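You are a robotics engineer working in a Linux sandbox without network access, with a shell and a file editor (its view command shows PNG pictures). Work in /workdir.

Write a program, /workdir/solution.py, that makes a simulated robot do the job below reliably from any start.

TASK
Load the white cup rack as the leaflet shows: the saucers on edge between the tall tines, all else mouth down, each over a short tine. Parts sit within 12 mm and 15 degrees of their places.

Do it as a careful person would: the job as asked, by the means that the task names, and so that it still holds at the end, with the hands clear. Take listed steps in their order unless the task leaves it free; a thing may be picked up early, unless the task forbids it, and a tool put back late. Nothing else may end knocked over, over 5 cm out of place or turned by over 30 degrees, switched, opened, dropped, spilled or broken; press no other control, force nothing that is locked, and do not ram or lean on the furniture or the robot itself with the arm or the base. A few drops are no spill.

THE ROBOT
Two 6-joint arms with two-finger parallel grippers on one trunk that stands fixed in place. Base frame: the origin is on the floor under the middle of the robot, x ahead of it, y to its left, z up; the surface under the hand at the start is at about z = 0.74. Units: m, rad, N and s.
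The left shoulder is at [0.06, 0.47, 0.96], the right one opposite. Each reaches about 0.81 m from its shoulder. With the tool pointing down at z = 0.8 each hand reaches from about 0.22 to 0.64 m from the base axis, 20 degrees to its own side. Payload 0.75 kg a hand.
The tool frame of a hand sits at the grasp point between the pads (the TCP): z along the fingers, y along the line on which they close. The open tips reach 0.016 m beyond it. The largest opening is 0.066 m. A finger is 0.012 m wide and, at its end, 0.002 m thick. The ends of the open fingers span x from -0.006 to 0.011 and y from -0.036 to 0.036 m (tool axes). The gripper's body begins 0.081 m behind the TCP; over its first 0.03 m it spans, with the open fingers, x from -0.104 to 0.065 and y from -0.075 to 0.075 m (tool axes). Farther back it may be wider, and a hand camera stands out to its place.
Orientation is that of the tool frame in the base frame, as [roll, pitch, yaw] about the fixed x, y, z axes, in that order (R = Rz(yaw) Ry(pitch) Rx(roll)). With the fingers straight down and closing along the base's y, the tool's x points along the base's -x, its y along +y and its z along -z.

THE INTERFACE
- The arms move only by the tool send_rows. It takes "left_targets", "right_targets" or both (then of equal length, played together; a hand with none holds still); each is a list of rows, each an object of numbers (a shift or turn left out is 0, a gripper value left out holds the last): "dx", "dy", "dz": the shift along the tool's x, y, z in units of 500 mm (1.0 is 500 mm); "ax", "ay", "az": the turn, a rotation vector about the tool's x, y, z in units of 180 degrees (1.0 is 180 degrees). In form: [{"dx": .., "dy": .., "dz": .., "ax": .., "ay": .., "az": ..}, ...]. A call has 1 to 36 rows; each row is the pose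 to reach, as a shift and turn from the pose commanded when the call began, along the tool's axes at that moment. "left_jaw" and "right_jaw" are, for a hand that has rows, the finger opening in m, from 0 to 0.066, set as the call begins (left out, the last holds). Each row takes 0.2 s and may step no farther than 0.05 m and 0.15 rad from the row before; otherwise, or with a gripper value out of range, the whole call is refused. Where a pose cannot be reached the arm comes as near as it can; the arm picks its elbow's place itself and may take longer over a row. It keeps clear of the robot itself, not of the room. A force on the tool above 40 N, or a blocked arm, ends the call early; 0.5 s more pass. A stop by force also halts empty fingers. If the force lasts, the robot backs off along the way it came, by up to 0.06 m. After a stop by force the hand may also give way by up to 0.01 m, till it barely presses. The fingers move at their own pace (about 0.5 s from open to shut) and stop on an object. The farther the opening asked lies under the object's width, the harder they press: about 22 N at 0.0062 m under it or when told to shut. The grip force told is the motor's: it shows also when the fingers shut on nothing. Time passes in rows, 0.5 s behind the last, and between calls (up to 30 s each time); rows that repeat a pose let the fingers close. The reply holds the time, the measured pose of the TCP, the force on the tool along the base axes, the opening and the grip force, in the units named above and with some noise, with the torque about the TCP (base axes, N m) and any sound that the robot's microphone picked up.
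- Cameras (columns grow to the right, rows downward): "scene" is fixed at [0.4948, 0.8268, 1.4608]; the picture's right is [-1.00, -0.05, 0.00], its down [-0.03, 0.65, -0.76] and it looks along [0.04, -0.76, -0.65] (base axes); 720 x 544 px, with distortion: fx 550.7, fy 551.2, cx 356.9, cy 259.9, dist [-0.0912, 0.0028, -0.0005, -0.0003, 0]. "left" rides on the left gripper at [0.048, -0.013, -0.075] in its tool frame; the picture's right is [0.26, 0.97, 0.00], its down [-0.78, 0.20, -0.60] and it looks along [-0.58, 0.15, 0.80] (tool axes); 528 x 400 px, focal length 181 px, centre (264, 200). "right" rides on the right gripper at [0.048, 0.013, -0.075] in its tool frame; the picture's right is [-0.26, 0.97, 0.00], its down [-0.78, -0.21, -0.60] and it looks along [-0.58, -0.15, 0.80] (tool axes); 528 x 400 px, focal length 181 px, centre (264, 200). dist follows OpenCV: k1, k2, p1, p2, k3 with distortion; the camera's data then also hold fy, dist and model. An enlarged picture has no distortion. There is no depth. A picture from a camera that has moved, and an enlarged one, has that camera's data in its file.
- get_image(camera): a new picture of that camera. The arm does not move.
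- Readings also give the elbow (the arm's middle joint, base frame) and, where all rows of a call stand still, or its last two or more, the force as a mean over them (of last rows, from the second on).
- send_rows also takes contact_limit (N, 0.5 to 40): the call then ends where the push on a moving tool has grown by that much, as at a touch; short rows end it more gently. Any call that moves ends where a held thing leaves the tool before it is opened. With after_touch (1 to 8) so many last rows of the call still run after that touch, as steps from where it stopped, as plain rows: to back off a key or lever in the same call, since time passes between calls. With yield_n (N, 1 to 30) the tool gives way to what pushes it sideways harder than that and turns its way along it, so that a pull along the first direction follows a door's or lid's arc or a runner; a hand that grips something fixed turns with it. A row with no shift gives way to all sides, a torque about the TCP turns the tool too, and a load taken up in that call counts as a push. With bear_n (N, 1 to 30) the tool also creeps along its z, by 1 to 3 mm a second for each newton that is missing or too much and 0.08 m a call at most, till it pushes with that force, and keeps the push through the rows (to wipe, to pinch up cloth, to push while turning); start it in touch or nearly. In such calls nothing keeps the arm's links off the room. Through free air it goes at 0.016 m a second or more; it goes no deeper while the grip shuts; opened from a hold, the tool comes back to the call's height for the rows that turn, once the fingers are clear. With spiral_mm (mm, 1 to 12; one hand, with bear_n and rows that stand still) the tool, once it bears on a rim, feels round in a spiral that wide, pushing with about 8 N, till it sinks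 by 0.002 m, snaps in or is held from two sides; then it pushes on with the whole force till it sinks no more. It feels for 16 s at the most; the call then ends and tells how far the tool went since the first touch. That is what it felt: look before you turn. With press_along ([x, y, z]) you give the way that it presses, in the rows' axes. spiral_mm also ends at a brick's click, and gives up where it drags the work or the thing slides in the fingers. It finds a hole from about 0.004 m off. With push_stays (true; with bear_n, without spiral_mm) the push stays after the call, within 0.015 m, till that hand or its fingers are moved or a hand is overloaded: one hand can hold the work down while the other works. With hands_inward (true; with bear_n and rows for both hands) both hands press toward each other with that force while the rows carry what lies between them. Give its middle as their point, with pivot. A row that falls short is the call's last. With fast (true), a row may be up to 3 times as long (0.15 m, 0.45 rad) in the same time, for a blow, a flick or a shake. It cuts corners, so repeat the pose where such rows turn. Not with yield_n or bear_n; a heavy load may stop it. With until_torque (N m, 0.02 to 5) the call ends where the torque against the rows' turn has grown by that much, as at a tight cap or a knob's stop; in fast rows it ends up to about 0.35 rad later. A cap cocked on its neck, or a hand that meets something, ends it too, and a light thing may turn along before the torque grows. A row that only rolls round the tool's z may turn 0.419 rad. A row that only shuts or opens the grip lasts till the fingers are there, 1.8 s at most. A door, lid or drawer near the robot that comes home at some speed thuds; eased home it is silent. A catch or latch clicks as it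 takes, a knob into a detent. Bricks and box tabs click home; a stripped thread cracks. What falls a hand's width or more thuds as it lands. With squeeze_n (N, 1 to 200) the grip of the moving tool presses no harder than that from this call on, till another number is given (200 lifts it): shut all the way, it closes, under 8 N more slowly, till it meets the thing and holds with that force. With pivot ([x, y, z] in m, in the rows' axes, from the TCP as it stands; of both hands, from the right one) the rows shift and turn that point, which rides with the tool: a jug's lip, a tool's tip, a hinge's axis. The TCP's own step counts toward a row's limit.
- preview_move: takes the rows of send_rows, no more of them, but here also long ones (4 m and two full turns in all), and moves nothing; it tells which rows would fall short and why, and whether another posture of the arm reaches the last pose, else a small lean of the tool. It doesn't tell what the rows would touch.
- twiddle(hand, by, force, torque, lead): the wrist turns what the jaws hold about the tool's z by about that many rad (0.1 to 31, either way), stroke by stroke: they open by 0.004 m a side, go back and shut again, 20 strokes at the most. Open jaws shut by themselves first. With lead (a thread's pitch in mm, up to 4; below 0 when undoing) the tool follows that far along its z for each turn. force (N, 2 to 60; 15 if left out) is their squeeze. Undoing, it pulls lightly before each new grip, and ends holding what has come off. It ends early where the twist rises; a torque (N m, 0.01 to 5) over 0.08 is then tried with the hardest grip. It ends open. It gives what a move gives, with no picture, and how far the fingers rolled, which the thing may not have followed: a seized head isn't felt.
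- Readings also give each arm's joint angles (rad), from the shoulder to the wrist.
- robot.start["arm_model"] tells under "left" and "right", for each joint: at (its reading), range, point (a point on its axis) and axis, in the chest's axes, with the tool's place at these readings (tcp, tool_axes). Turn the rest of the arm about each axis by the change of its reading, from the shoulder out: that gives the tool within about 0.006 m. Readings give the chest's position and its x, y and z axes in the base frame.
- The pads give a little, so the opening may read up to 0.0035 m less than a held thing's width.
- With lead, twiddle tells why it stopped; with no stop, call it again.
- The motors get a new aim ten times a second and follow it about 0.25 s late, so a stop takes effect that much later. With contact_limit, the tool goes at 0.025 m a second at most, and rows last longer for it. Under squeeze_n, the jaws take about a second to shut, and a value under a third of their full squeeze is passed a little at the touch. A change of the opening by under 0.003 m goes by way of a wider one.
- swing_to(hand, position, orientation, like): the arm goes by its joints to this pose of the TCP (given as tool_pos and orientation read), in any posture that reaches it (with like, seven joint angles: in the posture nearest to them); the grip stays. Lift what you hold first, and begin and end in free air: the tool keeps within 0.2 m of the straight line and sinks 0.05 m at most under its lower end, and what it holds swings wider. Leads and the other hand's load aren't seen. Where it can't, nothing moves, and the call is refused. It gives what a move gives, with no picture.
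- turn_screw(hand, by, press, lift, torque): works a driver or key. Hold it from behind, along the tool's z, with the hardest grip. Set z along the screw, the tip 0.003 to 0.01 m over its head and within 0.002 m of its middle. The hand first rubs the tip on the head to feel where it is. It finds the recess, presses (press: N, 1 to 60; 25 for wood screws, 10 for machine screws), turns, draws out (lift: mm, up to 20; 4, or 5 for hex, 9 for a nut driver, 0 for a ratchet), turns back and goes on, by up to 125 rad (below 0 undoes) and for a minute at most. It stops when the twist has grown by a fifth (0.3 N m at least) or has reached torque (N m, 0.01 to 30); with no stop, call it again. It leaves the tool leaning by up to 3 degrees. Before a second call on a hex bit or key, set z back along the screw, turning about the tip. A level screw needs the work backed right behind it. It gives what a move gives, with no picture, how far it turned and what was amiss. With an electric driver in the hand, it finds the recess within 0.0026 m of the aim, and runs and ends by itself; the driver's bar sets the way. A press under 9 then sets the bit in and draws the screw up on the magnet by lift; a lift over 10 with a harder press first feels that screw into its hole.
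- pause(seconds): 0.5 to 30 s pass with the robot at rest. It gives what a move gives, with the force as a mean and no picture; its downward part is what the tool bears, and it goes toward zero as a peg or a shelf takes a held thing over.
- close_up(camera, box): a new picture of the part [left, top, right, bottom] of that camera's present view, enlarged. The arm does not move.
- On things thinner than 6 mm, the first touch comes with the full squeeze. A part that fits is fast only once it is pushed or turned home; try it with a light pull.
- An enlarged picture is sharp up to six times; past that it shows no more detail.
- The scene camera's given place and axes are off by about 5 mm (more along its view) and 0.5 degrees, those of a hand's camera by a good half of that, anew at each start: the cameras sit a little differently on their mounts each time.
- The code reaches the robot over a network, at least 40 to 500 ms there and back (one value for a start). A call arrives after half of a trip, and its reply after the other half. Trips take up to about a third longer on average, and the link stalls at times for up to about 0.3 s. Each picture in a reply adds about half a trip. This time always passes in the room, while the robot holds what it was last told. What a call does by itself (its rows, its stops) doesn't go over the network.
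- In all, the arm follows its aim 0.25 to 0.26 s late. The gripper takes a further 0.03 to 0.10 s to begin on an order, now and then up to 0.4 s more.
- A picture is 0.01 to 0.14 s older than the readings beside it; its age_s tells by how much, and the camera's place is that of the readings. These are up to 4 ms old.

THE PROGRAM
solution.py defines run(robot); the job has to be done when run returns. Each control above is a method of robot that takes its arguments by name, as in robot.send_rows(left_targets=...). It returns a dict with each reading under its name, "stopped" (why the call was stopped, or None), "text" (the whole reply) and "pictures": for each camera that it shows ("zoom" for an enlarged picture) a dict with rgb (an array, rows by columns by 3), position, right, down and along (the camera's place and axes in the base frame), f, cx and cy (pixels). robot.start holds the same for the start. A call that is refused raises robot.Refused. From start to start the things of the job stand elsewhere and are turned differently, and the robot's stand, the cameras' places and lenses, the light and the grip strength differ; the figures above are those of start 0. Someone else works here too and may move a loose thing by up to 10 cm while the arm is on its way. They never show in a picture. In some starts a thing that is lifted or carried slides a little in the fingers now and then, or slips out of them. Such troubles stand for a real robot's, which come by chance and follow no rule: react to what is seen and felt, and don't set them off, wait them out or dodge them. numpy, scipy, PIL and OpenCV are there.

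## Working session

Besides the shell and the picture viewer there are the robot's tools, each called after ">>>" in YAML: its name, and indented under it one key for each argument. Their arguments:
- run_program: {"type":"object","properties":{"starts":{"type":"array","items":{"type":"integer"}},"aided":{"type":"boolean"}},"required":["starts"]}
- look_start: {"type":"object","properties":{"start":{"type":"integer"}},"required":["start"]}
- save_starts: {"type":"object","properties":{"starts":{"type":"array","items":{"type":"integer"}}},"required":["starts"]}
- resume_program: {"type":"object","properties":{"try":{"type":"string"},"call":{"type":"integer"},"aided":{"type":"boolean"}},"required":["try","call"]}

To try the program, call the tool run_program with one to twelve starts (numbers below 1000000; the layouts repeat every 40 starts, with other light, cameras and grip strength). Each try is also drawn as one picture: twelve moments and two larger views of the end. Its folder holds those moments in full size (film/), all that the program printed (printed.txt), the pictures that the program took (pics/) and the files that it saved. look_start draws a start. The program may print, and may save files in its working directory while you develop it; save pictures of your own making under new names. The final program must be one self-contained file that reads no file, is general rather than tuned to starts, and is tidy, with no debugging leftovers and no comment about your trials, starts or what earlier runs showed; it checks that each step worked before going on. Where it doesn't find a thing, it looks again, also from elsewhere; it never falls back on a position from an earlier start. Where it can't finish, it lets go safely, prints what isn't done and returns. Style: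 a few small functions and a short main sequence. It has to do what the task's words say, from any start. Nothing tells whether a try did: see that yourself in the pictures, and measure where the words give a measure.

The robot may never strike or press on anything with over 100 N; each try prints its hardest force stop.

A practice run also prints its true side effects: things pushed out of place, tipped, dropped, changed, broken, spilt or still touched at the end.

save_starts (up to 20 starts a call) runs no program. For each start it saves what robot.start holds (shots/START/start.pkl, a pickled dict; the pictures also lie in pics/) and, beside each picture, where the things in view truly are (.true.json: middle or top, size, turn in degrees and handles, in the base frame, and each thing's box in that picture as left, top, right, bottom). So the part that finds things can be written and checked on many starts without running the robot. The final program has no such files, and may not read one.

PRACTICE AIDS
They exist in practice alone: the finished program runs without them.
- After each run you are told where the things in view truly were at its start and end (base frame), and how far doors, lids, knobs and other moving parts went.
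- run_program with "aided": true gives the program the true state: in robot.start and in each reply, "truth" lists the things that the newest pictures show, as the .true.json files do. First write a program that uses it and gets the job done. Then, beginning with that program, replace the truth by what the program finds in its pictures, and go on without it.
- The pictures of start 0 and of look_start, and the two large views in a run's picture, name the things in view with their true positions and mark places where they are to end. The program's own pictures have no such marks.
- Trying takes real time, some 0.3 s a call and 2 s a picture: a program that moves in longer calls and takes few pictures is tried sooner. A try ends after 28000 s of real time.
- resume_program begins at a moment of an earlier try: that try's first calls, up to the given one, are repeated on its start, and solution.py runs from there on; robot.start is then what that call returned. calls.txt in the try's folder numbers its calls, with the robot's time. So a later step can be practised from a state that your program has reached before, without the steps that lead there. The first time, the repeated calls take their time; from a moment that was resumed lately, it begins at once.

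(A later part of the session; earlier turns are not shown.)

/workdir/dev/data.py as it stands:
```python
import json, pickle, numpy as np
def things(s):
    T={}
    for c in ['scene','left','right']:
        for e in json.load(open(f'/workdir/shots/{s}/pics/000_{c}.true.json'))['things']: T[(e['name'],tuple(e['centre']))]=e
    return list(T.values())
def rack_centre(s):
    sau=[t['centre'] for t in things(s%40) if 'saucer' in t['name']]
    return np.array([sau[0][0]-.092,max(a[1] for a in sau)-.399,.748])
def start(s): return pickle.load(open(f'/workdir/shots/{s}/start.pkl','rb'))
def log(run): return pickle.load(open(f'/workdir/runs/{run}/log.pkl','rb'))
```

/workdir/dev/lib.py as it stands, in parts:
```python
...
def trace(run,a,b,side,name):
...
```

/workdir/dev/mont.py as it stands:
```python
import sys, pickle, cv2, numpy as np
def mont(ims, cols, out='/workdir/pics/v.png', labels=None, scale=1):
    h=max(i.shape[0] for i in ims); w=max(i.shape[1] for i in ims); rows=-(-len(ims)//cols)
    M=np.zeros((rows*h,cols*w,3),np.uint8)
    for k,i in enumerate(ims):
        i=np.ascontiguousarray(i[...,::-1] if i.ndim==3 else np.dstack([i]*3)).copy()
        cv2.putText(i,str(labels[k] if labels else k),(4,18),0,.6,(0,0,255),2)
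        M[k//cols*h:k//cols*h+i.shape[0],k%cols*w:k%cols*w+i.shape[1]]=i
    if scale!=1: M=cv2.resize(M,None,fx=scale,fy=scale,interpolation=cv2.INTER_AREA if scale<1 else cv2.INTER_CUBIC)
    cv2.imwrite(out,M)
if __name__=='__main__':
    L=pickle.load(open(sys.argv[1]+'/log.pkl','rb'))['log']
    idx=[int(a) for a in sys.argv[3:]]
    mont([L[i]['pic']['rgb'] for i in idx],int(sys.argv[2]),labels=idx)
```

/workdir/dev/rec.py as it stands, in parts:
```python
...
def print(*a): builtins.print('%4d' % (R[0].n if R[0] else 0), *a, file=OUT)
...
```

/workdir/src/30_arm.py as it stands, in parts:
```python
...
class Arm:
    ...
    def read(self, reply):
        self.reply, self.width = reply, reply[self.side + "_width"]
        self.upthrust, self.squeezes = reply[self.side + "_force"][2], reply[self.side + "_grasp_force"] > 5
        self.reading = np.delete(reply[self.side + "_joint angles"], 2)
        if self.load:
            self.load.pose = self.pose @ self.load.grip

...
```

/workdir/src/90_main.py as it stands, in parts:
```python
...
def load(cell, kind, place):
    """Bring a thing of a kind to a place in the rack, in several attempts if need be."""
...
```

```bash
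cd /workdir; awk '$1>=400 && $1<=700' runs/027_start114/out.txt | grep -v "approach missed\|refined\|before closing" | sed 's/true-est.*//' | tr -s ' ' | cut -c1-130 | head -60; echo ....; awk '$1>=1400 && $1<=1560' runs/027_start114/out.txt | grep -v "approach missed\|refined\|before closing" | sed 's/true-est.*//' | tr -s ' ' | cut -c1-130 | head -40
```

```text
 400 check left w 50.7 moved [-1.4 0.7 -0. 0.3 -2. -1. ] phi 2 h 3 off 0.8 fit 0.56 
 405 closed right w 50.7 phi 180 h 3 off 0.7 tool tilt 92 
 408 put
 412 check right w 50.6 moved [-3.3 1.8 -1.6 -0.3 4. -0.4] phi 176 h 5 off 2.3 fit 0.51 
 421 letting go 
 425 verified o cup [-0.6 0.6 -2.8 0.2 1.6 -1.7] fit 0.54 
 425 ==== load espresso cup [-99. 141.5 35. ] t 979
 430 scan o cup [-135. 229. 29.] 0.50 t2;
 434 scan o cup [-136. 230. 26.] 0.55 t3;
 439 closed left w 50.6 phi 0 h 2 off 1.2 tool tilt 3 
 440 handover
 444 check left w 50.6 moved [-3.1 0. -0.9 1. -1.8 -2.6] phi 2 h 2 off 1.0 fit 0.52 
 449 closed right w 50.7 phi 165 h -11 off 0.7 tool tilt 84 
 452 handover
 456 check right w 50.7 moved [-1.4 0.1 -1.4 -0.9 -0.5 1.6] phi 165 h -9 off 1.4 fit 0.56 
 460 closed left w 51.1 phi 60 h 3 off 0.4 tool tilt 32 
 464 handover
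 468 check left w 51.1 moved [ 1. 1.9 0.6 -4.6 1.4 0.3] phi 59 h 3 off 0.1 fit 0.45 
 473 closed right w 49.6 phi 165 h -9 off 0.1 tool tilt 78 
 476 handover
 480 check right w 49.6 moved [ 1.4 1.3 -1. 0.8 -4. -0.3] phi 169 h -8 off 1.9 fit 0.61 
 484 closed left w 50.9 phi 75 h 2 off 0.6 tool tilt 36 
 487 handover
 491 check left w 50.9 moved [-0.3 1.8 0. -1.9 5.8 0.9] phi 69 h 2 off 2.9 fit 0.50 
 496 closed right w 50.5 phi 165 h -10 off 1.4 tool tilt 78 
 499 handover
 503 check right w 50.5 moved [ 2.3 0.3 -0.4 5. -0.6 1.1] phi 165 h -9 off 5.2 fit 0.55 
 508 closed left w 50.8 phi 30 h 2 off 0.3 tool tilt 62 
 511 handover
 515 check left w 50.0 moved [ 3.7 -0.6 -0.5 -1.1 -1.5 1.3] phi 32 h -1 off 1.3 fit 0.60 
 520 closed right w 50.1 phi 165 h -10 off 1.0 tool tilt 79 
 524 handover
 528 check right w 50.1 moved [-0.5 -0.9 -1.9 -2.6 -1.7 2.3] phi 166 h -7 off 1.1 fit 0.58 
 532 closed left w 50.4 phi 45 h 3 off 0.2 tool tilt 45 
 535 handover
 539 check left w 50.4 moved [ 1.4 0.1 -3.3 -1.3 -3.4 1.4] phi 48 h -0 off 1.1 fit 0.57 
 545 closed right w 49.9 phi 165 h -10 off 0.9 tool tilt 86 
 548 handover
 552 check right w 49.9 moved [-0.4 3.1 -2. 1.2 2. -0.5] phi 163 h -9 off 3.7 fit 0.58 
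 556 closed left w 50.4 phi 30 h 3 off 1.5 tool tilt 57 
 559 handover
 563 check left w 50.1 moved [ 5.1 -1. -0.2 3.2 5.9 -0.8] phi 25 h 1 off 1.7 fit 0.62 
 568 closed right w 49.9 phi 165 h -10 off 0.3 tool tilt 86 
 571 handover
 575 check right w 49.9 moved [-0.4 -2.2 -0.4 0. -0.9 -0.9] phi 166 h -10 off 1.2 fit 0.56 
 580 closed left w 50.7 phi 75 h 2 off 0.5 tool tilt 35 
 584 handover
 588 check left w 50.7 moved [-1.2 2.2 0.1 0.5 4.1 -1.8] phi 71 h 2 off 1.0 fit 0.62 
 593 closed right w 50.2 phi 165 h -9 off 1.4 tool tilt 65 
 596 handover
 600 check right w 50.2 moved [ 4.2 1.8 -1.8 2.2 -4.8 -1.5] phi 170 h -8 off 2.9 fit 0.55 
 605 closed left w 50.6 phi 30 h 2 off 1.3 tool tilt 62 
 608 handover
 612 check left w 50.5 moved [ 2.5 2.4 -3.1 6.5 0.5 6.3] phi 30 h -1 off 1.9 fit 0.57 
 616 closed right w 51.3 phi 165 h -10 off 0.7 tool tilt 80 
 619 handover
 623 check right w 51.3 moved [ 0.3 0.2 -2.2 -0.1 -1.6 -1.3] phi 167 h -8 off 2.3 fit 0.56 
 628 closed left w 52.0 phi 30 h 2 off 0.9 tool tilt 58 
 632 handover
 636 check left w 52.0 moved [ 0.8 -0.6 0.2 -1.9 -1.8 -0.8] phi 32 h 2 off 1.1 fit 0.59 
....
1401 handover
1405 check left w 52.2 moved [-0.2 -0.8 1. 3.7 1. -1.1] phi 74 h 2 off 1.3 fit 0.59 
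1409 closed right w 51.2 phi 165 h -10 off 1.8 tool tilt 39 
1412 handover
1416 check right w 51.2 moved [ 1. 1. -1.1 1.6 0.2 -0.5] phi 165 h -9 off 1.4 fit 0.58 
1420 closed left w 51.1 phi 45 h 4 off 1.8 tool tilt 91 
1423 handover
1427 check left w 51.1 moved [ 1.2 0.9 -1.5 1.2 3.7 0.2] phi 41 h 3 off 1.9 fit 0.63 
1431 closed right w 50.1 phi 165 h -9 off 1.8 tool tilt 47 
1434 handover
1438 check right w 50.0 moved [-0.4 -0.2 0.4 2. -1.4 -0.5] phi 166 h -9 off 2.4 fit 0.55 
1442 closed left w 51.9 phi 75 h 16 off 0.2 tool tilt 37 
1445 handover
1449 check left w 51.9 moved [-1.7 0.2 -1.4 -1. -4.4 -0. ] phi 70 h 14 off 1.4 fit 0.56 
1453 closed right w 50.6 phi 165 h -10 off 0.4 tool tilt 65 
1456 handover
1460 check right w 50.6 moved [-4.5 2. -0.1 3.2 2.1 -1.6] phi 162 h -7 off 4.6 fit 0.52 
1465 closed left w 51.3 phi 30 h 13 off 0.4 tool tilt 83 
1468 ==== load shot glass [ 99. -65. 38.] t 3835
1471 INJECTED off-place put
1471 letting go 
1472 MOVED espresso cup [-39. 271. 27.] tilt 0 tools at [22, 658]
1478 scan glass [ 28. -365. 30.] 0.55 t0; glass [ 124. -411. 29.] 0.52 t1; glass [ 261. -359. 21.] 0.61 t0; glass [ -73. -473. 22.
1484 closed right w 42.0 phi 0 h 12 off 0.2 tool tilt 0 
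1485 handover
1489 check right w 42.0 moved [ 0.8 1.6 0.8 0.9 -1.2 -0.6] phi 1 h 12 off 1.9 fit 0.47 
1493 closed left w 39.9 phi 90 h -1 off 0.1 tool tilt 47 
1496 handover
1500 check left w 39.9 moved [ 3.8 -1.5 -1.7 8.4 -0.4 -3.4] phi 90 h 3 off 1.1 fit 0.57 
1505 closed right w 38.1 phi 165 h -14 off 1.1 tool tilt 56 
1508 put
1512 check right w 38.1 moved [-0.1 2.1 -0.3 -0.7 2.7 0.2] phi 162 h -11 off 1.1 fit 0.62 
1519 INJECTED off-place put
1519 letting go 
1520 MOVED shot glass [101. -78. 38.] tilt 180 tools at [190, 19]
1523 NOT THERE glass [ 0.7 -13.7 -0.7 -0.1 -0.2 -5.3] fit 0.61 
1528 NOT THERE glass [ 3.3 -13.7 -1.4 0.1 0.6 -1.9] fit 0.59 
1528 the shot glass is not at its place
1531 rack view 2 False [0. 0. 0. 0. 0. 0.]
1533 rack view 3 True [0. 0. 0. 0. 0. 0.]
```

```bash
cd /workdir; awk '$1>=1150 && $1<=1420' runs/027_start80/out.txt | grep -v "refined\|before closing" | sed 's/true-est.*//' | tr -s ' ' | cut -c1-150 | head -70
```

```text
1150 handover
1154 check left w 39.4 moved [-2.1 0.2 -0.8 0. 6.2 1.1] phi 96 h -8 off 2.4 fit 0.63 
1162 closed right w 39.8 phi 179 h -8 off 0.3 tool tilt 39 
1165 put
1169 check right w 39.6 moved [ 0.9 -2. -1. -5. -4.5 1.9] phi 174 h -8 off 2.3 fit 0.70 
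1174 approach missed [ -3.1 -2.9 -16.4] [ 0.1 -0.3 -10.2 -1. 1. 0.1] force [-11.6, -11.0, -0.2] q2 0.91
1176 approach missed [ -2.6 -2.8 -15. ] [ -0.2 -0.9 -11.8 -0.7 0.6 -0. ] force [-18.7, -18.6, -0.3] q2 0.98
1179 rack view 2 False [0. 0. 0. 0. 0. 0.]
1181 rack view 3 True [0. 0. 0. 0. 0. 0.]
1181 INJECTED off-place put
1181 letting go 
1182 made way
1183 MOVED egg cup [-100. -128. 30.] tilt 180 tools at [575, 16]
1186 NOT THERE g cup [ 0.2 12.2 -1.9 0.7 0.3 -18.4] fit 0.71 
1190 NOT THERE g cup [ 0.1 13. -0.9 0.5 0.3 3.4] fit 0.68 
1190 the egg cup is not at its place
1197 scan g cup [ -99. -129. 29.] 0.68 t179;
1201 scan g cup [ -99. -129. 28.] 0.59 t180;
1209 closed right w 40.1 phi 179 h -7 off 1.7 tool tilt 2 
1210 put
1214 check right w 39.8 moved [ 3.8 3.1 0.8 -1.6 -4.2 -5.5] phi 175 h -4 off 2.7 fit 0.63 
1214 put
1220 check right w 39.8 moved [-1.7 -0.1 -3.9 3.6 5.2 2. ] phi 178 h -1 off 2.6 fit 0.54 
1220 put
1225 check right w 40.0 moved [-0. 0.4 1.9 -3.4 -4.2 -1. ] phi 176 h -4 off 2.7 fit 0.68 
1225 put
1230 check right w 40.0 moved [-1.3 -3.1 0.1 -1.5 1.2 0.8] phi 177 h -5 off 1.9 fit 0.56 
1236 approach missed [ -2.9 -2.9 -16.3] [ 0.1 1.5 -9.7 -0.9 1.1 -0. ] force [-16.8, -18.4, 0.8] q2 1.07
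1237 something is in the right hand's way
1240 put
1244 check right w 39.9 moved [-1.9 -1.6 1.7 -1.8 -0.9 1. ] phi 174 h -4 off 2.8 fit 0.68 
1248 approach missed [ -3.3 -2.6 -17.2] [-0.4 1.1 -9.9 -0.9 1.1 0.4] force [-20.0, -18.5, -2.2] q2 1.00
1252 approach missed [ -3.1 -2.9 -14.5] [ 0.2 -0.7 -9.7 -1.2 1.2 0.3] force [-14.9, -15.3, 0.4] q2 1.05
1253 something is in the right hand's way
1256 put
1260 check right w 40.2 moved [ 0.9 1.6 -0.6 -1. -1.6 -2.9] phi 173 h -4 off 3.2 fit 0.59 
1260 put
1265 check right w 40.2 moved [-0.7 1.8 -3.5 3.5 0.7 4.6] phi 175 h 0 off 2.1 fit 0.56 
1265 put
1270 check right w 40.2 moved [ 1. -0.8 3.3 -3.4 -0.3 7. ] phi 173 h -3 off 2.7 fit 0.56 
1270 put
1275 check right w 40.2 moved [-1.7 0. 0.2 -2.4 2.1 5.1] phi 172 h -4 off 2.7 fit 0.62 
1278 made way
1281 approach missed [ -2.5 -2.8 -15.2] [-1. -0.1 -9.9 -1. 1.1 0.1] force [-18.1, -19.5, 0.4] q2 0.98
1282 something is in the right hand's way
1284 put
1288 check right w 40.1 moved [ 0.5 2.8 -6.8 8.1 -0.3 2.8] phi 176 h 1 off 2.0 fit 0.58 
1288 put
1294 check right w 40.1 moved [-0.3 1.2 2.3 -4.3 -3.1 3.5] phi 173 h -3 off 2.9 fit 0.66 
1294 put
1300 check right w 40.1 moved [-0.1 -3.6 0.2 -3.2 1.7 -6.2] phi 172 h -3 off 2.8 fit 0.58 
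1304 approach missed [ -2.3 -2.8 -16.9] [ 0.3 -0.7 -8.3 -1.1 1. 0.3] force [-7.6, -9.9, -6.4] q2 0.93
1306 approach missed [ -4.3 -3.4 -18.9] [-0.4 0.8 -9.3 -1.3 0.8 0.1] force [-11.5, -12.2, 1.9] q2 0.97
1307 something is in the right hand's way
1310 put
1314 check right w 40.1 moved [-0.8 0. -7.7 2.3 0.2 1.6] phi 174 h 0 off 2.1 fit 0.57 
1318 approach missed [ -3.3 -3.3 -21.6] [-0.1 -0.1 -9.1 -1.4 1.6 0.4] force [-0.3, 0.1, -7.6] q2 0.95
1322 approach missed [ -3.7 -4.5 -15.9] [ 1.3 -0.7 -9.1 -0.8 0.8 -0.2] force [-19.0, -19.4, 1.5] q2 1.02
1323 something is in the right hand's way
1326 put
1330 check right w 39.4 moved [-1.6 -0.2 -2.2 2.3 0. 1. ] phi 176 h -1 off 1.7 fit 0.54 
1335 approach missed [ -3.7 -2.8 -22.1] [ 0. 1. -10.2 -1.2 1.4 0.2] force [20.4, 21.7, -1.8] q2 0.99
1338 approach missed [ -4.2 -4. -16.8] [ -0.4 -0.1 -10.2 -0.9 0.9 0. ] force [-18.6, -19.0, 1.4] q2 1.06
1339 something is in the right hand's way
1343 put
1347 check right w 39.5 moved [-0.6 -1.3 1.2 -1.6 3.3 -0.3] phi 177 h -3 off 1.3 fit 0.47 
1347 put
1352 check right w 39.5 moved [ 3.5 2.3 -6. 7.8 -9.1 -4. ] phi 169 h 2 off 3.3 fit 0.54 
1352 put
1358 check right w 39.5 moved [-3.2 1.3 2.5 -4.1 2.8 -0.3] phi 173 h -3 off 2.4 fit 0.63 
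```

```bash
cd /workdir; cat dev/lib.py; cat src/55_things.py
```

```text
import glob, sys, pickle, numpy as np
sys.path.insert(0,'/workdir/dev')
for f in sorted(glob.glob('/workdir/src/[1-9]*.py')): exec(compile(open(f).read(),f,'exec'))
import data
from mont import mont
np.set_printoptions(precision=4, suppress=True, linewidth=200)
def diff(A, B): return np.r_[(B[:3, 3] - A[:3, 3]) * 1000, np.degrees(turn_of(B[:3, :3] @ A[:3, :3].T))].round(1)
class Fake:
    def __init__(s,start): s.start=start
def dots(im,px,col=(255,0,0),r=1):
    for u in px.reshape(-1,2):
        if np.abs(u).max()<5000: cv2.circle(im,tuple(np.round(u).astype(int).tolist()),r,col,-1)
    return im
def pics(run):
    """(index, picture) of a recorded run"""
    D=data.log(run); return D,[(i,list(o['pictures'].values())[0]) for i,(n,k,o) in enumerate(D['log']) if o.get('pictures')]
def arms_of(D):
    A={a.side:a for a in both_arms(Fake(D['start']))}
    for s,a in A.items(): a.offset,a.mount,a.told_mount=D['keep']['cal'][s]
    return A
def views_of(run):
    """D, arms, list of (side, tag, calibrated view)"""
    D=data.log(run); A=arms_of(D); out=[]
    for i,(side,tag) in D['keep']['tags'].items():
        v=View(list(D['log'][i][2]['pictures'].values())[0]); v.pose=A[side].camera(v); out.append((side,tag,v))
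    return D,A,out
def fix_of(D):
    s=[t['centre'] for t in D['start']['truth'] if 'saucer' in t['name']]
    return D['keep']['rack']@inverse(pose(np.eye(3),[s[0][0]-.090,max(t[1] for t in s)-.399,MAT]))
KINDS_BY={'espresso saucer':SAUCER,'espresso cup':CUP,'shot glass':GLASS,'egg cup':EGG_CUP}
def draw(v,kind,P,col=(255,0,255),im=None,hid=True):
    if im is None:
        im=v.rgb.copy()
        if hid: im[v.hidden]=im[v.hidden]//2+np.uint8([0,0,60])
    dots(im,Outline(v,kind.hull[24:] if kind is SAUCER else kind.hull,P[None],.002).pixels,col,1)
    if kind is SAUCER: dots(im,v.project(apply(P,kind.well)),(255,255,0),1)
    return im
def truths(D):
    T={}
    for o in [D['start']]+[o for n,k,o in D['log']]:
        for t in o.get('truth') or []: T.setdefault((t['name'],tuple(np.round(t['centre'],2))),t)
    return list(T.values())
def own_mask(v,arm,w=OPEN):
    T=v.pose@inverse(arm.mount); v.hide([apply(T,f) for f in gripper(w)[:3]])
def picture(run,n):
    calls=[int(l.split()[0]) for l in open('/workdir/runs/%s/calls.txt'%run) if 'get_image' in l or 'close_up' in l]
    F=sorted((f for f in glob.glob('/workdir/runs/%s/pics/*.png'%run) if '/000_' not in f),key=lambda f:int(f.split('/')[-1].split('_')[0]))
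    return cv2.imread(F[calls.index(n)-len(calls)])[...,::-1].copy()
def fit_of(run,D,n,tag=None):
    e=[f for f in D['keep']['fits'] if f[0]==n and tag in (None,f[1])][-1]; views=[]
    for k,P,f,c,h in e[3]:
        v=View.__new__(View); v.rgb=picture(run,k); v.pose=v.told=P; v.focal=f; v.centre=c; v.layers={}; v.n=k
        v.hidden=np.unpackbits(h)[:v.rgb.shape[0]*v.rgb.shape[1]].reshape(v.rgb.shape[:2])>0; views.append(v)
    return views,KINDS[e[2]],e[4]
def trace(run,a,b,side,name):
    D=data.log(run); A=arms_of(D)[side]; fix=D['keep']['fix']; rk=inverse(D['keep']['rack'])
    for n in range(a,b+1):
        nm,k,o=D['log'][n-1]
        if side+'_joint angles' in o: A.read(o)
        T=A.pose; c=[t for t in o.get('truth') or [] if name in t['name']]
        s=''
        if c:
            t=min(c,key=lambda t:length(apply(fix,t['centre'])-T[:3,3])); p=apply(fix,t['centre']); s='thing %s in tool %s tilt %d yaw %d'%((1000*apply(rk,p)).round(1),(1000*apply(inverse(T),p)).round(1),t['tilt'],t['yaw'])
        print(n,nm[:4],'%.1f'%o.get('t',0),'tcp',(1000*apply(rk,T[:3,3])).round(1),'w%.1f'%(1000*A.width),o.get(side+'_force',''),s,{a:b for a,b in k.items() if 'jaw' in a} or '')

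def true_at(D,n,kind,p):
    for k in range(n,max(n-6,0),-1):
        c=[t for t in D['log'][k-1][2].get('truth') or [] if t['name'].endswith(kind.name)]
        if c:
            t=min(c,key=lambda t:length(apply(D['keep']['fix'],t['centre'])-p)); return apply(D['keep']['fix'],t['centre']),t
    return None,None
def cases(runs,kinds,tags):
    """logged fits: (label, D, n, views, kind, poses, arms at that time)"""
    for r in sorted(sum((glob.glob('/workdir/runs/%s'%(a if 'start' in a else a+'_start*')) for a in runs),[])):
        run=r.split('/')[-1]; D=data.log(run); A=arms_of(D)
        for f in D['keep']['fits']:
            if f[1] in tags and KINDS[f[2]] in kinds:
                o=next(D['log'][k][2] for k in range(f[0]-1,0,-1) if 'left_width' in D['log'][k][2])
                for a in A.values(): a.read(o)
                views,kind,poses=fit_of(run,D,f[0],f[1]); yield '%s:%d'%(run.replace('start',''),f[0]),D,f[0],views,kind,poses,A
def state(run,n):
    """the cell as it was at call n of a recorded run"""
    D=data.log(run); k=max(i for i in D['keep']['snap'] if i<=n); S=D['keep']['snap'][k]
    cell=Cell.__new__(Cell); cell.arms=both_arms(Fake(D['start'])); cell.tried=np.zeros((0,3)); cell.unrest=0; cell.random=np.random.default_rng(0)
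    def thing(d): t=Thing.__new__(Thing); vars(t).update(d,kind=KINDS[d['kind']]); return t
    o=next(D['log'][i][2] for i in range(n-1,0,-1) if 'left_width' in D['log'][i][2])
    for a,d,l in zip(cell.arms,S['arms'],S['loads']):
        vars(a).update(d); a.read(o); a.load=l and thing(l)
        f=[f for f in D['keep']['fits'] if k<f[0]<=n and f[1]=='check']
        if a.load and f: a.load.pose=f[-1][4][-1]; a.load.grip=inverse(a.pose)@a.load.pose
    vars(cell).update(S['cell']); cell.mat=getattr(cell,'mat',cell.rack); cell.things=[thing(d) for d in S['things']]
    return D,cell

# ---------------------------------------------------------------- the things

SLOPE = 0.215  # of a saucer's rim


class Leaflet:
    """The board that leans behind the rack; its frame lies at the middle of its foot."""
    hull = apply(spun(Y, 0.495), grid([0], (-0.21, 0.21), (0, 0.303)))
    surface = apply(spun(Y, 0.495), box([0, -0.21, 0], [0.012, 0.21, 0.303], 0.006))

    @staticmethod
    def votes(view, poses, reach):
        return Outline(view, Leaflet.hull, poses, reach).contrast(paper)


class Kind:
    """A sort of thing, round about the z axis of its frame, which points from its middle to its mouth.

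    `grips` are tool poses in that frame and `grip_costs` tell how poor they are. `places` are its poses in the rack,
    `way_in` the shifts from a place through which it is lowered there, `leeway` the angles by which it may be askew
    then. `rests` are the ways in which it may stand or lie: poses, by how much these may be turned, and how likely
    that is. From a fitness of `seen` up it counts as found."""

    def __init__(self, name, colour, profile, places, pads, costs):
        self.name, self.colour, self.places = name, colour, places
        self.radii, self.heights = np.array(profile).T / 1000
        self.radius, self.height = self.radii.max(), np.ptp(self.heights)
        self.hull = np.vstack([ring(24) * r + Z * h for r, h in zip(self.radii, self.heights)])
        corners = np.column_stack([np.r_[0, self.radii, 0], np.pad(self.heights, 1, "edge")])
        section = np.vstack([segment(a, b, 0.006)[1:] for a, b in zip(corners, corners[1:])])
        self.surface = np.vstack([ring(int(r / 0.0009) + 1) * r + Z * h for r, h in section])
        self.grips, self.grip_costs = pairs(pads, spun(Z, [0, np.pi]) @ moved(-PAD)), np.repeat(costs, 2)

    def set_down(self, poses):
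        """These poses, raised till the thing rests on the plane z = 0."""
        return shifted(poses, np.outer(-apply(poses, self.hull)[..., 2].min(1), Z))


class Beaker(Kind):
    """Held across its body, from any side and at one of three heights."""
    step, opening, narrowest, seen, leeway = 0.01, OPEN, 0.025, 0.3, [0]
    rests = [(spun(Y, [0]), 0, 0.04), (spun(Y, [np.pi]), 0, -0.02)] + [
        (spun(Z, headings) @ spun(Y, 1.47), 0.3 * Z, 0) for headings in circle(12).reshape(4, 3)]
    way_in = [(0, 0, 0.075), (0, 0, 0.03), (0, 0, 0.001)]

    def __init__(self, name, colour, profile, heights, tines):
        places = [frame([x / 1000, y / 1000, 0.008 + profile[-1][1] / 1000], -Z, Y) for x, y in tines]
        slant, height = grid(np.linspace(0, np.pi, 13), heights).T
        pads = frame(np.outer(height / 1000, Z), -Z, Y) @ spun(Y, slant)
        beyond = (heights[1] - height) * np.cos(slant)
        super().__init__(name, colour, profile, places, pads, 0.3 * (height != heights[1]) + 0.05 * beyond.clip(0))
        self.release = 2 * self.radius + 0.004

    def contrast(self, outline):
        return outline.contrast(self.colour)

    def votes(self, view, poses, reach):
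        outline = Outline(view, self.hull, poses, reach)
        return np.hstack([self.contrast(outline)] + ([outline.edge()] if reach <= FINE else []))

    def well_held(self, width, grip):
        return abs(width - 2 * np.interp(apply(inverse(grip), PAD)[2], self.heights, self.radii) - 0.001) < 0.006

    @staticmethod
    def seated(grips):
        """Poses in the tool's frame as the fingers set them: in their middle and square to them."""
        return frame(grips[..., :3, 3] * (X + Z), grips[..., :3, 2] * (X + Z), grips[..., :3, 1])


class Glass(Beaker):
    """Its hollow shows through it, above a thick foot."""
    seen = 0.42
    hollow = np.vstack([ring(24) * 0.0145 - 0.0195 * Z, ring(24) * 0.021 + 0.03 * Z])

    def votes(self, view, poses, reach):
        inner = [self.contrast(Outline(view, self.hollow, poses, reach))] if reach <= FINE else []
        return np.hstack([super().votes(view, poses, reach), *inner])

    def contrast(self, outline):
        inside, outside = outline.beside(glassy, -outline.reach), outline.beside(glassy, outline.reach)
        on_grey, on_wood, woodier = inside - outside
        return np.where((outside[2] > 0.37) & (woodier > -0.4), on_wood, on_grey)


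class Saucer(Kind):
    """Pinched at its sloping rim. It is white but for the rim's edge and a band round its well."""
    step, opening, narrowest, release, seen, leeway = 0.005, 0.022, 0.002, 0.016, 0.3, [0, -0.09, 0.09]
    well, foot = ring(24) * 0.0445 + 0.0043 * Z, ring(24) * 0.025 - 0.007 * Z
    rests = [(spun(Z, [0, -0.2, 0.2]) @ spun(X, np.pi / 2), 0.07, 0)]
    way_in = [(0, 0.006, 0.09), (0, 0.006, 0.058), (0, -0.002, 0.046), (0, -0.002, 0.025), (0, 0, 0.001)]
    pinch = frame([0.041, 0, 0.0016], [-1, 0, -SLOPE], Z)

    def __init__(self):
        slant = np.radians(np.arange(-45, 46, 15))
        super().__init__("saucer", teal, [(30, -7), (57.5, 4), (57.5, 7)],
                         [frame([0.0743, y / 1000, 0.069], -Y, X) for y in SLOTS], self.pinch @ spun(Y, slant),
                         1.5 * slant ** 2)

    def votes(self, view, poses, reach):
        middle, axis = poses[:, :3, 3], poses[:, :3, 2]
        sight = unit(view.eye - middle - 0.007 * axis)
        front = (sight * axis).sum(1, keepdims=True)
        near = view.project(middle + 0.1 * (sight - front * axis)) - view.project(middle)
        rim, whole, inner = (Outline(view, hull, poses, reach) for hull in (
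            self.hull[24:], self.hull, self.well if np.median(front) > 0 else self.foot))
        votes = [(2 * rim.contrast(teal, inside=0.0015), rim.faces(near) | (front > 0.1)),
                 (-inner.contrast(teal, outside=0.003), front > 0.25)]
        if reach > FINE:
            votes += [(whole.contrast(white), ~whole.faces(near) & (front < 0))]
        else:
            votes += [(whole.edge(), True), (inner.edge(), front < -0.5)]
        return np.hstack([np.where(shown, vote, np.nan) for vote, shown in votes])

    def set_down(self, poses):
        return shifted(super().set_down(poses), 0.005 * Z)  # the stand holds it off the mat

    def well_held(self, width, grip):
        return 0.003 < width < 0.0053  # on the foot the fingers stay farther apart

    @staticmethod
    def seated(grips):
        """Poses in the tool's frame as the fingers set them: the rim's slope flat between the pads."""
        inward, up = (grips[..., :3, 3] - PAD) * (X + Z), np.sign(grips[..., 1:2, 2]) * Y
        return frame(PAD + inward + 0.0068 * up, up - SLOPE * unit(inward), grips[..., :3, 1])


SAUCER = Saucer()
CUP = Beaker("espresso cup", teal, [(21, -27), (25.5, 0), (27.5, 27)], (-10, 2, 14), grid((-33, -99), (53.5, 141.5)))
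GLASS = Glass("shot glass", glassy, [(16.8, -30), (23, 30)], (-13, 0, 13), grid((99, 33), (-65, -142)))
EGG_CUP = Beaker("egg cup", yellow, [(18.4, -22), (23.4, 22)], (-8, 1, 10), grid((-33, -99), (-65, -142)))
NEIGHBOURS = {SAUCER: [CUP], GLASS: [EGG_CUP]}
KINDS = SAUCER, CUP, GLASS, EGG_CUP  # in the leaflet's order


class Thing:
    """One thing: its pose, and its pose in the tool's frame while it is held."""

    def __init__(self, kind, where, seen):
        self.kind, self.pose, self.seen, self.grip, self.loaded = kind, where, seen, None, False

    @property
    def middle(self):
        return self.pose[:3, 3]

    @property
    def underside(self):
        return apply(self.pose, self.kind.hull)[:, 2].min()
```

```bash
cd /workdir; export OMP_NUM_THREADS=1 OPENBLAS_NUM_THREADS=1; cat > /tmp/t1.py <<'E'
exec(open('/workdir/dev/lib.py').read())
trace('027_start80',1231,1240,'right','egg cup')
trace('027_start80',1246,1256,'right','egg cup')
trace('027_start80',1360,1395,'right','egg cup')
E
python3 /tmp/t1.py 2>&1 | grep -v " get_\| clos" | tr -s ' ' | cut -c1-190; awk '$1>=1360 && $1<=1420' runs/027_start80/out.txt | grep -v "refined\|before closing" | sed 's/true-est.*//' | tr -s ' ' | cut -c1-150 | head -30
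```

```text
1233 send 3254.8 tcp [ -95. -139.4 118.5] w39.9 [5.5, 4.5, 3.9] thing [ -98. -142. 105.] in tool [ 3.3 -0.2 13.6] tilt 178 yaw 129 
1234 send 3256.6 tcp [ -98.8 -141.6 56.6] w39.9 [4.9, 4.0, 4.7] thing [-102. -145. 44.] in tool [ 3.5 -0.7 12.9] tilt 176 yaw 129 
1235 send 3257.9 tcp [ -97.2 -140. 59.9] w39.9 [-14.7, -15.7, 0.9] thing [-100. -143. 47.] in tool [ 3. -0.7 13.1] tilt 177 yaw 128 
1236 send 3259.1 tcp [ -95.8 -137.2 63.1] w39.9 [-16.8, -18.4, 0.8] thing [ -99. -141. 51.] in tool [ 3.8 -1.4 12.5] tilt 177 yaw 128 
1237 send 3260.6 tcp [ -97.7 -139.8 42.3] w39.9 [8.0, 8.3, 22.0] thing [-101. -143. 30.] in tool [ 3.7 -0.8 12.6] tilt 180 yaw 128 
1238 send 3262.2 tcp [ -97.4 -139.5 43.1] w39.9 [6.1, 6.1, 21.2] thing [-101. -143. 30.] in tool [ 4.1 -0.9 13.3] tilt 180 yaw 129 {'right_jaw': 0.0}
1239 send 3264.3 tcp [-101.1 -143.8 90.3] w39.9 [-3.2, -3.0, -8.7] thing [-105. -147. 78.] in tool [ 3.7 -0.3 12.8] tilt 178 yaw 129 
1240 send 3269.6 tcp [-100.2 -142.8 93.3] w39.9 [2.3, 1.9, -6.8] thing [-104. -146. 81.] in tool [ 3.8 -0.4 12.7] tilt 178 yaw 129 {'left_jaw': 0.066}
1247 send 3285.6 tcp [ -97.3 -145.2 99.6] w39.9 [-19.2, -18.7, -1.4] thing [-102. -144. 87.] in tool [ 3.4 -1.2 13. ] tilt 176 yaw 55 
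1248 send 3286.9 tcp [ -94.5 -141.4 106.8] w39.9 [-20.0, -18.5, -2.2] thing [ -99. -141. 94.] in tool [ 2.7 -1.6 13.3] tilt 177 yaw 55 
1249 send 3288.5 tcp [ -97.1 -145.4 57.3] w39.9 [4.6, 4.8, 5.4] thing [-102. -144. 44.] in tool [ 3.5 -1.2 13.7] tilt 177 yaw 55 
1250 send 3289.8 tcp [ -91.5 -142.4 60.3] w39.9 [-18.4, -17.8, 0.9] thing [ -96. -141. 47.] in tool [ 3.4 -1.1 13.6] tilt 177 yaw 55 
1251 send 3291.0 tcp [ -93.3 -144.1 61.2] w39.9 [-17.4, -17.0, 1.0] thing [ -98. -143. 49.] in tool [ 3.3 -1.3 12.6] tilt 177 yaw 55 
1252 send 3292.3 tcp [ -93.8 -143.2 62. ] w39.9 [-14.9, -15.3, 0.4] thing [ -98. -142. 50.] in tool [ 3. -0.9 12.4] tilt 177 yaw 55 
1253 send 3293.7 tcp [ -96.6 -145.6 41.1] w40.2 [4.9, 3.4, 23.1] thing [-101. -145. 30.] in tool [ 2.8 -1.7 11.5] tilt 179 yaw 56 
1254 send 3295.4 tcp [ -96.3 -145.3 41. ] w40.2 [3.7, 1.1, 23.1] thing [-101. -145. 30.] in tool [ 2.8 -2.1 11.5] tilt 179 yaw 56 {'right_jaw': 0.0}
1255 send 3297.5 tcp [-100.8 -149. 87. ] w40.2 [-2.6, -2.7, -9.2] thing [-106. -149. 76.] in tool [ 2.9 -2.1 11.7] tilt 176 yaw 56 
1256 send 3303.6 tcp [ -99.5 -147.8 91.5] w40.2 [2.2, 3.0, -7.8] thing [-105. -147. 79.] in tool [ 3.6 -1.6 13.1] tilt 177 yaw 56 {'left_jaw': 0.066}
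1361 send 3595.6 tcp [-105.4 -141.8 95.5] w39.5 [16.0, 19.5, -4.0] thing [-103. -143. 84.] in tool [ 1.3 0.5 11.7] tilt 176 yaw -80 
1362 send 3596.8 tcp [-104.4 -138.8 105.3] w39.5 [-1.2, 1.5, -7.2] thing [-101. -140. 94.] in tool [ 2.4 0.5 11.6] tilt 176 yaw -81 
1363 send 3598.1 tcp [-100.9 -137.2 107. ] w39.5 [4.4, 5.8, -5.8] thing [ -97. -139. 95.] in tool [ 2.7 1.1 12.4] tilt 176 yaw -81 
1364 send 3599.3 tcp [-101.8 -139.8 103.8] w39.4 [16.0, 18.4, -2.5] thing [ -99. -141. 93.] in tool [ 1.7 0.6 11.1] tilt 176 yaw -81 
1365 send 3601.2 tcp [-104.9 -142.7 54.7] w39.4 [3.4, 3.7, 3.6] thing [-102. -145. 43.] in tool [ 1.9 1.6 12. ] tilt 176 yaw -81 
1366 send 3602.6 tcp [-102.4 -140. 58. ] w39.4 [-8.5, -8.2, 1.1] thing [ -99. -142. 47.] in tool [ 2.4 1.4 11.4] tilt 176 yaw -81 
1367 send 3604.0 tcp [-101.8 -142. 40.5] w40.0 [5.4, 5.3, 23.2] thing [ -99. -143. 30.] in tool [ 1.6 0.5 10.8] tilt 180 yaw -80 
1368 send 3605.6 tcp [-101.3 -141.8 40.9] w40.0 [4.6, 5.1, 23.0] thing [ -99. -143. 30.] in tool [ 1. 0.8 11.1] tilt 180 yaw -80 {'right_jaw': 0.0}
1369 send 3607.7 tcp [-105.5 -147.9 88.2] w40.0 [-3.2, -1.5, -8.9] thing [-103. -150. 77.] in tool [ 1.6 1.3 11.5] tilt 178 yaw -81 
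1370 send 3615.8 tcp [-104.1 -146.3 92.2] w40.0 [2.1, 3.1, -5.9] thing [-101. -148. 81.] in tool [ 2. 1. 11.6] tilt 178 yaw -81 {'left_jaw': 0.066}
1371 send 3616.8 tcp [-103.6 -145.8 92.8] w40.0 [2.2, 3.4, -6.4] thing [-101. -148. 82.] in tool [ 1.7 1.5 11.1] tilt 178 yaw -81 {'left_jaw': 0.066}
1372 send 3620.5 tcp [-105.6 -144. 110.5] w40.0 [2.8, 3.0, -8.7] thing [-103. -146. 99.] in tool [ 1.7 1.3 11.8] tilt 178 yaw -80 
1373 send 3626.0 tcp [-105.7 -142.5 113.2] w40.0 [3.7, 5.7, -6.2] thing [-103. -144. 102.] in tool [ 1.7 0.9 11.4] tilt 178 yaw -80 {'left_jaw': 0.066}
1378 send 3634.1 tcp [-105.3 -142. 115.3] w40.0 [6.4, 4.9, -4.6] thing [-103. -143. 105.] in tool [ 1.3 0.5 10.5] tilt 178 yaw -80 {'left_jaw': 0.066}
1379 send 3635.8 tcp [-105.1 -142.8 99.2] w40.0 [-9.1, -11.3, 0.7] thing [-102. -145. 89.] in tool [ 2.2 0.7 10.6] tilt 177 yaw -89 
1380 send 3637.0 tcp [-101.7 -138.9 104.9] w40.0 [-14.4, -17.6, -1.6] thing [ -99. -141. 95.] in tool [ 1.7 0.8 10.3] tilt 178 yaw -90 
1381 send 3638.7 tcp [-106.3 -141.4 55.6] w40.0 [4.4, 3.7, 4.0] thing [-103. -144. 45.] in tool [ 2.4 1.1 11.1] tilt 178 yaw -89 
1382 send 3639.9 tcp [-103.1 -137.2 59. ] w40.0 [-13.1, -16.5, 1.3] thing [ -99. -140. 49.] in tool [ 3.2 1.3 10.7] tilt 178 yaw -89 
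1383 send 3641.4 tcp [-103.2 -138.2 39.8] w39.9 [3.6, 4.8, 20.9] thing [-100. -141. 30.] in tool [ 2.2 1.6 10.3] tilt 180 yaw -89 
1386 send 3645.3 tcp [-103.9 -138.5 40.2] w52.8 [-6.6, -8.3, -0.4] thing [-100. -141. 30.] in tool [ 2.8 1. 10.8] tilt 180 yaw -89 {'right_jaw': 0.052899999999999996}
1387 send 3647.5 tcp [-108.4 -139.3 99.2] w52.8 [-1.4, -2.0, -8.9] thing [-100. -141. 30.] in tool [-1.1 -5.1 69.5] tilt 180 yaw -89 
1390 send 3656.9 tcp [-213.6 -437.1 303.4] w65.9 [12.0, 5.1, 5.3] thing [-100. -141. 30.] in tool [-149.6 289.7 262.8] tilt 180 yaw -89 {'right_jaw': 0.066}
1391 send 3658.4 tcp [-221.1 -444. 307.2] w65.9 [13.4, 5.1, 4.8] thing [-100. -141. 30.] in tool [-136.1 305.4 267.4] tilt 180 yaw -89 {'right_jaw': 0.066}
1394 send 3663.7 tcp [-222.1 -444.2 306.5] w65.9 [9.6, 4.0, 2.6] thing [-100. -141. 30.] in tool [-137.5 305.3 266.8] tilt 180 yaw -89 {'left_jaw': 0.066}
1364 approach missed [ -2.9 -2.5 -20. ] [ 0.8 -0.6 -11.7 -1.5 1.2 -0.3] force [16.0, 18.4, -2.5] q2 1.24
1366 approach missed [ -2.4 -3.4 -15.8] [ 0.1 -0.8 -12.5 -1.1 1. -0.1] force [-8.5, -8.2, 1.1] q2 1.29
1367 something is in the right hand's way
1371 put
1375 check right w 40.0 moved [ 0.4 -1.5 -2.5 0.9 -1.4 6.1] phi 171 h -3 off 2.6 fit 0.69 
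1378 made way
1380 approach missed [ -2.5 -4.5 -16.3] [ 1. -0.6 -10.6 -1. 0.9 -0.2] force [-14.4, -17.6, -1.6] q2 1.21
1382 approach missed [ -3.7 -3. -14.9] [ -0.4 1.1 -11.5 -0.6 0.5 0. ] force [-13.1, -16.5, 1.3] q2 1.26
1385 letting go 
1389 verified g cup [-1. 0. 0.1 0.3 0.6 -2.7] fit 0.68 
1391 INJECTED wrong rack
1391 ==== inspect t 3658
1393 rack view 2 False [ 8. 10. 0. 0. 0. 0.]
1395 rack view 3 False [ 8. 10. 0. 0. 0. 0.]
1397 rack view 4 False [ 8. 10. 0. 0. 0. 0.]
1397 rack view 4 True [ 0.4 0.8 0. 0. 0. -0.1]
1401 verified aucer [ 0.2 0.4 0.1 -1.2 5.4 -0.4] fit 0.27 
1401 verified aucer [ 0.2 1.1 -0.3 -1.8 -0.4 -0.1] fit 0.34 
1401 verified aucer [0.8 1.4 0.7 0.4 5.6 0.4] fit 0.38 
1401 verified aucer [ 0.3 1.8 0.4 -0.5 2. 0.2] fit 0.46 
1405 verified o cup [ 0.7 -2.1 -0.8 -0.5 -0.1 7.6] fit 0.49 
1405 verified o cup [ 2. -1.3 -2.6 -0.2 0. 5. ] fit 0.46 
1405 verified o cup [ 1.3 -1.4 0.1 -0.4 -0.2 19.4] fit 0.47 
1405 verified o cup [ 0. -2.3 -1.3 0.2 -0.2 -11.3] fit 0.45 
1410 verified glass [ 1.2 -1.5 -0.2 -0.2 0.3 -1.7] fit 0.52 
1410 verified glass [-0.7 -2.4 0.4 0.7 0.1 12.5] fit 0.55 
1410 verified glass [-0.6 -1.6 -0.3 -0. 0.1 1.4] fit 0.51 
1410 verified glass [-0.4 -0.8 0.2 0.2 0.3 -7.3] fit 0.53 
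1414 verified g cup [ 0.9 -1.3 -2. 0.3 0.2 3.1] fit 0.63 
1414 verified g cup [ 0.3 -1. -0.4 0.5 -0.1 -0.7] fit 0.66 
```

```bash
cd /workdir; export OMP_NUM_THREADS=1 OPENBLAS_NUM_THREADS=1; cat dev/data.py | head -30; cat > /tmp/t2.py <<'E'
exec(open('/workdir/dev/lib.py').read())
for r in sorted(glob.glob('/workdir/runs/02[67]_*')):
    D=pickle.load(open(r+'/log.pkl','rb')); S=D['keep']['settle']
    dn=np.array([s[1][2] for s in S if s[4][1]>0]); up=np.array([s[1][2] for s in S if s[4][1]<0])
    print(r.split('/')[-1],'down',len(dn),np.percentile(dn,[2,10,25,50,75,90,98]).round(0),'up',len(up),np.percentile(up,[10,50,90]).round(0) if len(up) else '')
E
python3 /tmp/t2.py
```

```text
import json, pickle, numpy as np
def things(s):
    T={}
    for c in ['scene','left','right']:
        for e in json.load(open(f'/workdir/shots/{s}/pics/000_{c}.true.json'))['things']: T[(e['name'],tuple(e['centre']))]=e
    return list(T.values())
def rack_centre(s):
    sau=[t['centre'] for t in things(s%40) if 'saucer' in t['name']]
    return np.array([sau[0][0]-.092,max(a[1] for a in sau)-.399,.748])
def start(s): return pickle.load(open(f'/workdir/shots/{s}/start.pkl','rb'))
def log(run): return pickle.load(open(f'/workdir/runs/{run}/log.pkl','rb'))
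026_start80 down 139 [-6. -3. -2. -1. -0.  1.  3.] up 9 [-8. -7. -4.]
026_start82 down 124 [-5. -4. -2. -1.  0.  1.  2.] up 12 [-9. -4.  6.]
026_start83 down 132 [-6. -3. -2. -1.  0.  1.  2.] up 11 [-9. -6. -3.]
026_start84 down 113 [-6. -4. -2. -0.  1.  2.  3.] up 7 [-8. -7. -5.]
026_start85 down 127 [-7. -4. -3. -2. -1.  1.  1.] up 5 [-7. -6. -5.]
026_start87 down 123 [-4. -2. -1. -0.  1.  2.  3.] up 9 [-9. -5.  2.]
026_start90 down 144 [-6. -4. -2. -1. -0.  1.  2.] up 10 [-8. -5. -2.]
026_start93 down 118 [-5. -4. -3. -1.  0.  1.  2.] up 7 [-9. -8. -4.]
026_start94 down 125 [-6. -4. -2. -1.  0.  1.  2.] up 11 [-8. -6. -3.]
026_start95 down 120 [-5. -4. -2. -1.  1.  2.  2.] up 10 [-9. -8. -1.]
027_start107 down 148 [-5. -3. -2. -1.  0.  1.  2.] up 6 [-9. -8. -6.]
027_start113 down 153 [-7. -4. -3. -1. -0.  1.  2.] up 8 [-7. -6. -1.]
027_start114 down 314 [-4. -2. -2. -1.  0.  1.  2.] up 21 [-6. -3.  1.]
027_start118 down 147 [-5. -3. -2. -1.  0.  1.  2.] up 10 [-8. -5.  2.]
027_start80 down 165 [-18. -14.  -3.  -2.  -0.   1.   5.] up 14 [-21.  -7.  -1.]
```

```bash
cd /workdir; export OMP_NUM_THREADS=1 OPENBLAS_NUM_THREADS=1; grep "approach missed\|did not finish\|====" runs/027_start80/out.txt | tr -s ' ' | cut -c1-110 | awk '$1>600 && $1<1200' | head -60; grep -n swing_to runs/027_start80/calls.txt | cut -c1-100
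```

```text
 631 the right arm did not finish a move: stopped in row 24 (right hand): the force on the tool passed its lim
 636 the right arm did not finish a move: stopped in row 8 (right hand): the force on the tool passed its limi
 641 the right arm did not finish a move: stopped in row 14 (right hand): the force on the tool passed its lim
 672 the right arm did not finish a move: stopped in row 2 (right hand): the force on the tool passed its limi
 685 approach missed [-1.2 0.3 -5.2] [-1.2 0.3 -5.2 -0.2 0.3 0.1] force [-0.4, 1.6, 5.1] q2 0.55
 696 ==== load shot glass [ 33. -65. 38.] t 1811
 726 approach missed [ 0. 1.2 -5.4] [ 0. 1.2 -5.4 0.3 0.5 -0. ] force [19.0, -25.3, -4.9] q2 0.80
 727 approach missed [-1.1 0.7 -5.3] [-1.1 0.7 -5.3 0.3 0.4 -0.2] force [2.2, -4.1, 3.8] q2 0.83
 734 ==== load shot glass [ 33. -142. 38.] t 1902
 778 approach missed [-2. 0. -8.8] [ 0.4 -0.1 -7.9 -0.2 0.2 -0.1] force [25.7, 19.5, -0.1] q2 0.73
 834 ==== load egg cup [-33. -65. 30.] t 2152
 918 ==== load egg cup [ -33. -142. 30.] t 2341
1013 approach missed [-1.7 0.2 -7.4] [-0.5 0.3 -8.4 -0.2 0.5 0.1] force [-2.6, -2.0, -1.8] q2 0.60
1016 approach missed [ -4.3 -4.5 -19.3] [ 0.2 -0.3 -10.8 -0.6 0.5 -0.1] force [-23.7, -20.5, -0.1] q2 0.67
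1023 ==== load egg cup [-99. -65. 30.] t 2703
1114 approach missed [-0.1 3.2 -5.5] [-0.3 0.9 -7.5 0.2 0.2 0.1] force [-9.3, 13.9, 0.7] q2 0.81
1121 ==== load egg cup [ -99. -142. 30.] t 2952
1174 approach missed [ -3.1 -2.9 -16.4] [ 0.1 -0.3 -10.2 -1. 1. 0.1] force [-11.6, -11.0, -0.2] q2 0.91
1176 approach missed [ -2.6 -2.8 -15. ] [ -0.2 -0.9 -11.8 -0.7 0.6 -0. ] force [-18.7, -18.6, -0.3] q2 0.98
2:2 4.0 s swing_to
4:4 8.8 s swing_to
634:634 1650.2 s swing_to
635:635 1651.3 s swing_to
639:639 1658.8 s swing_to
640:640 1659.8 s swing_to
644:644 1668.6 s swing_to
645:645 1669.7 s swing_to
676:676 1773.0 s swing_to
677:677 1774.0 s swing_to
```

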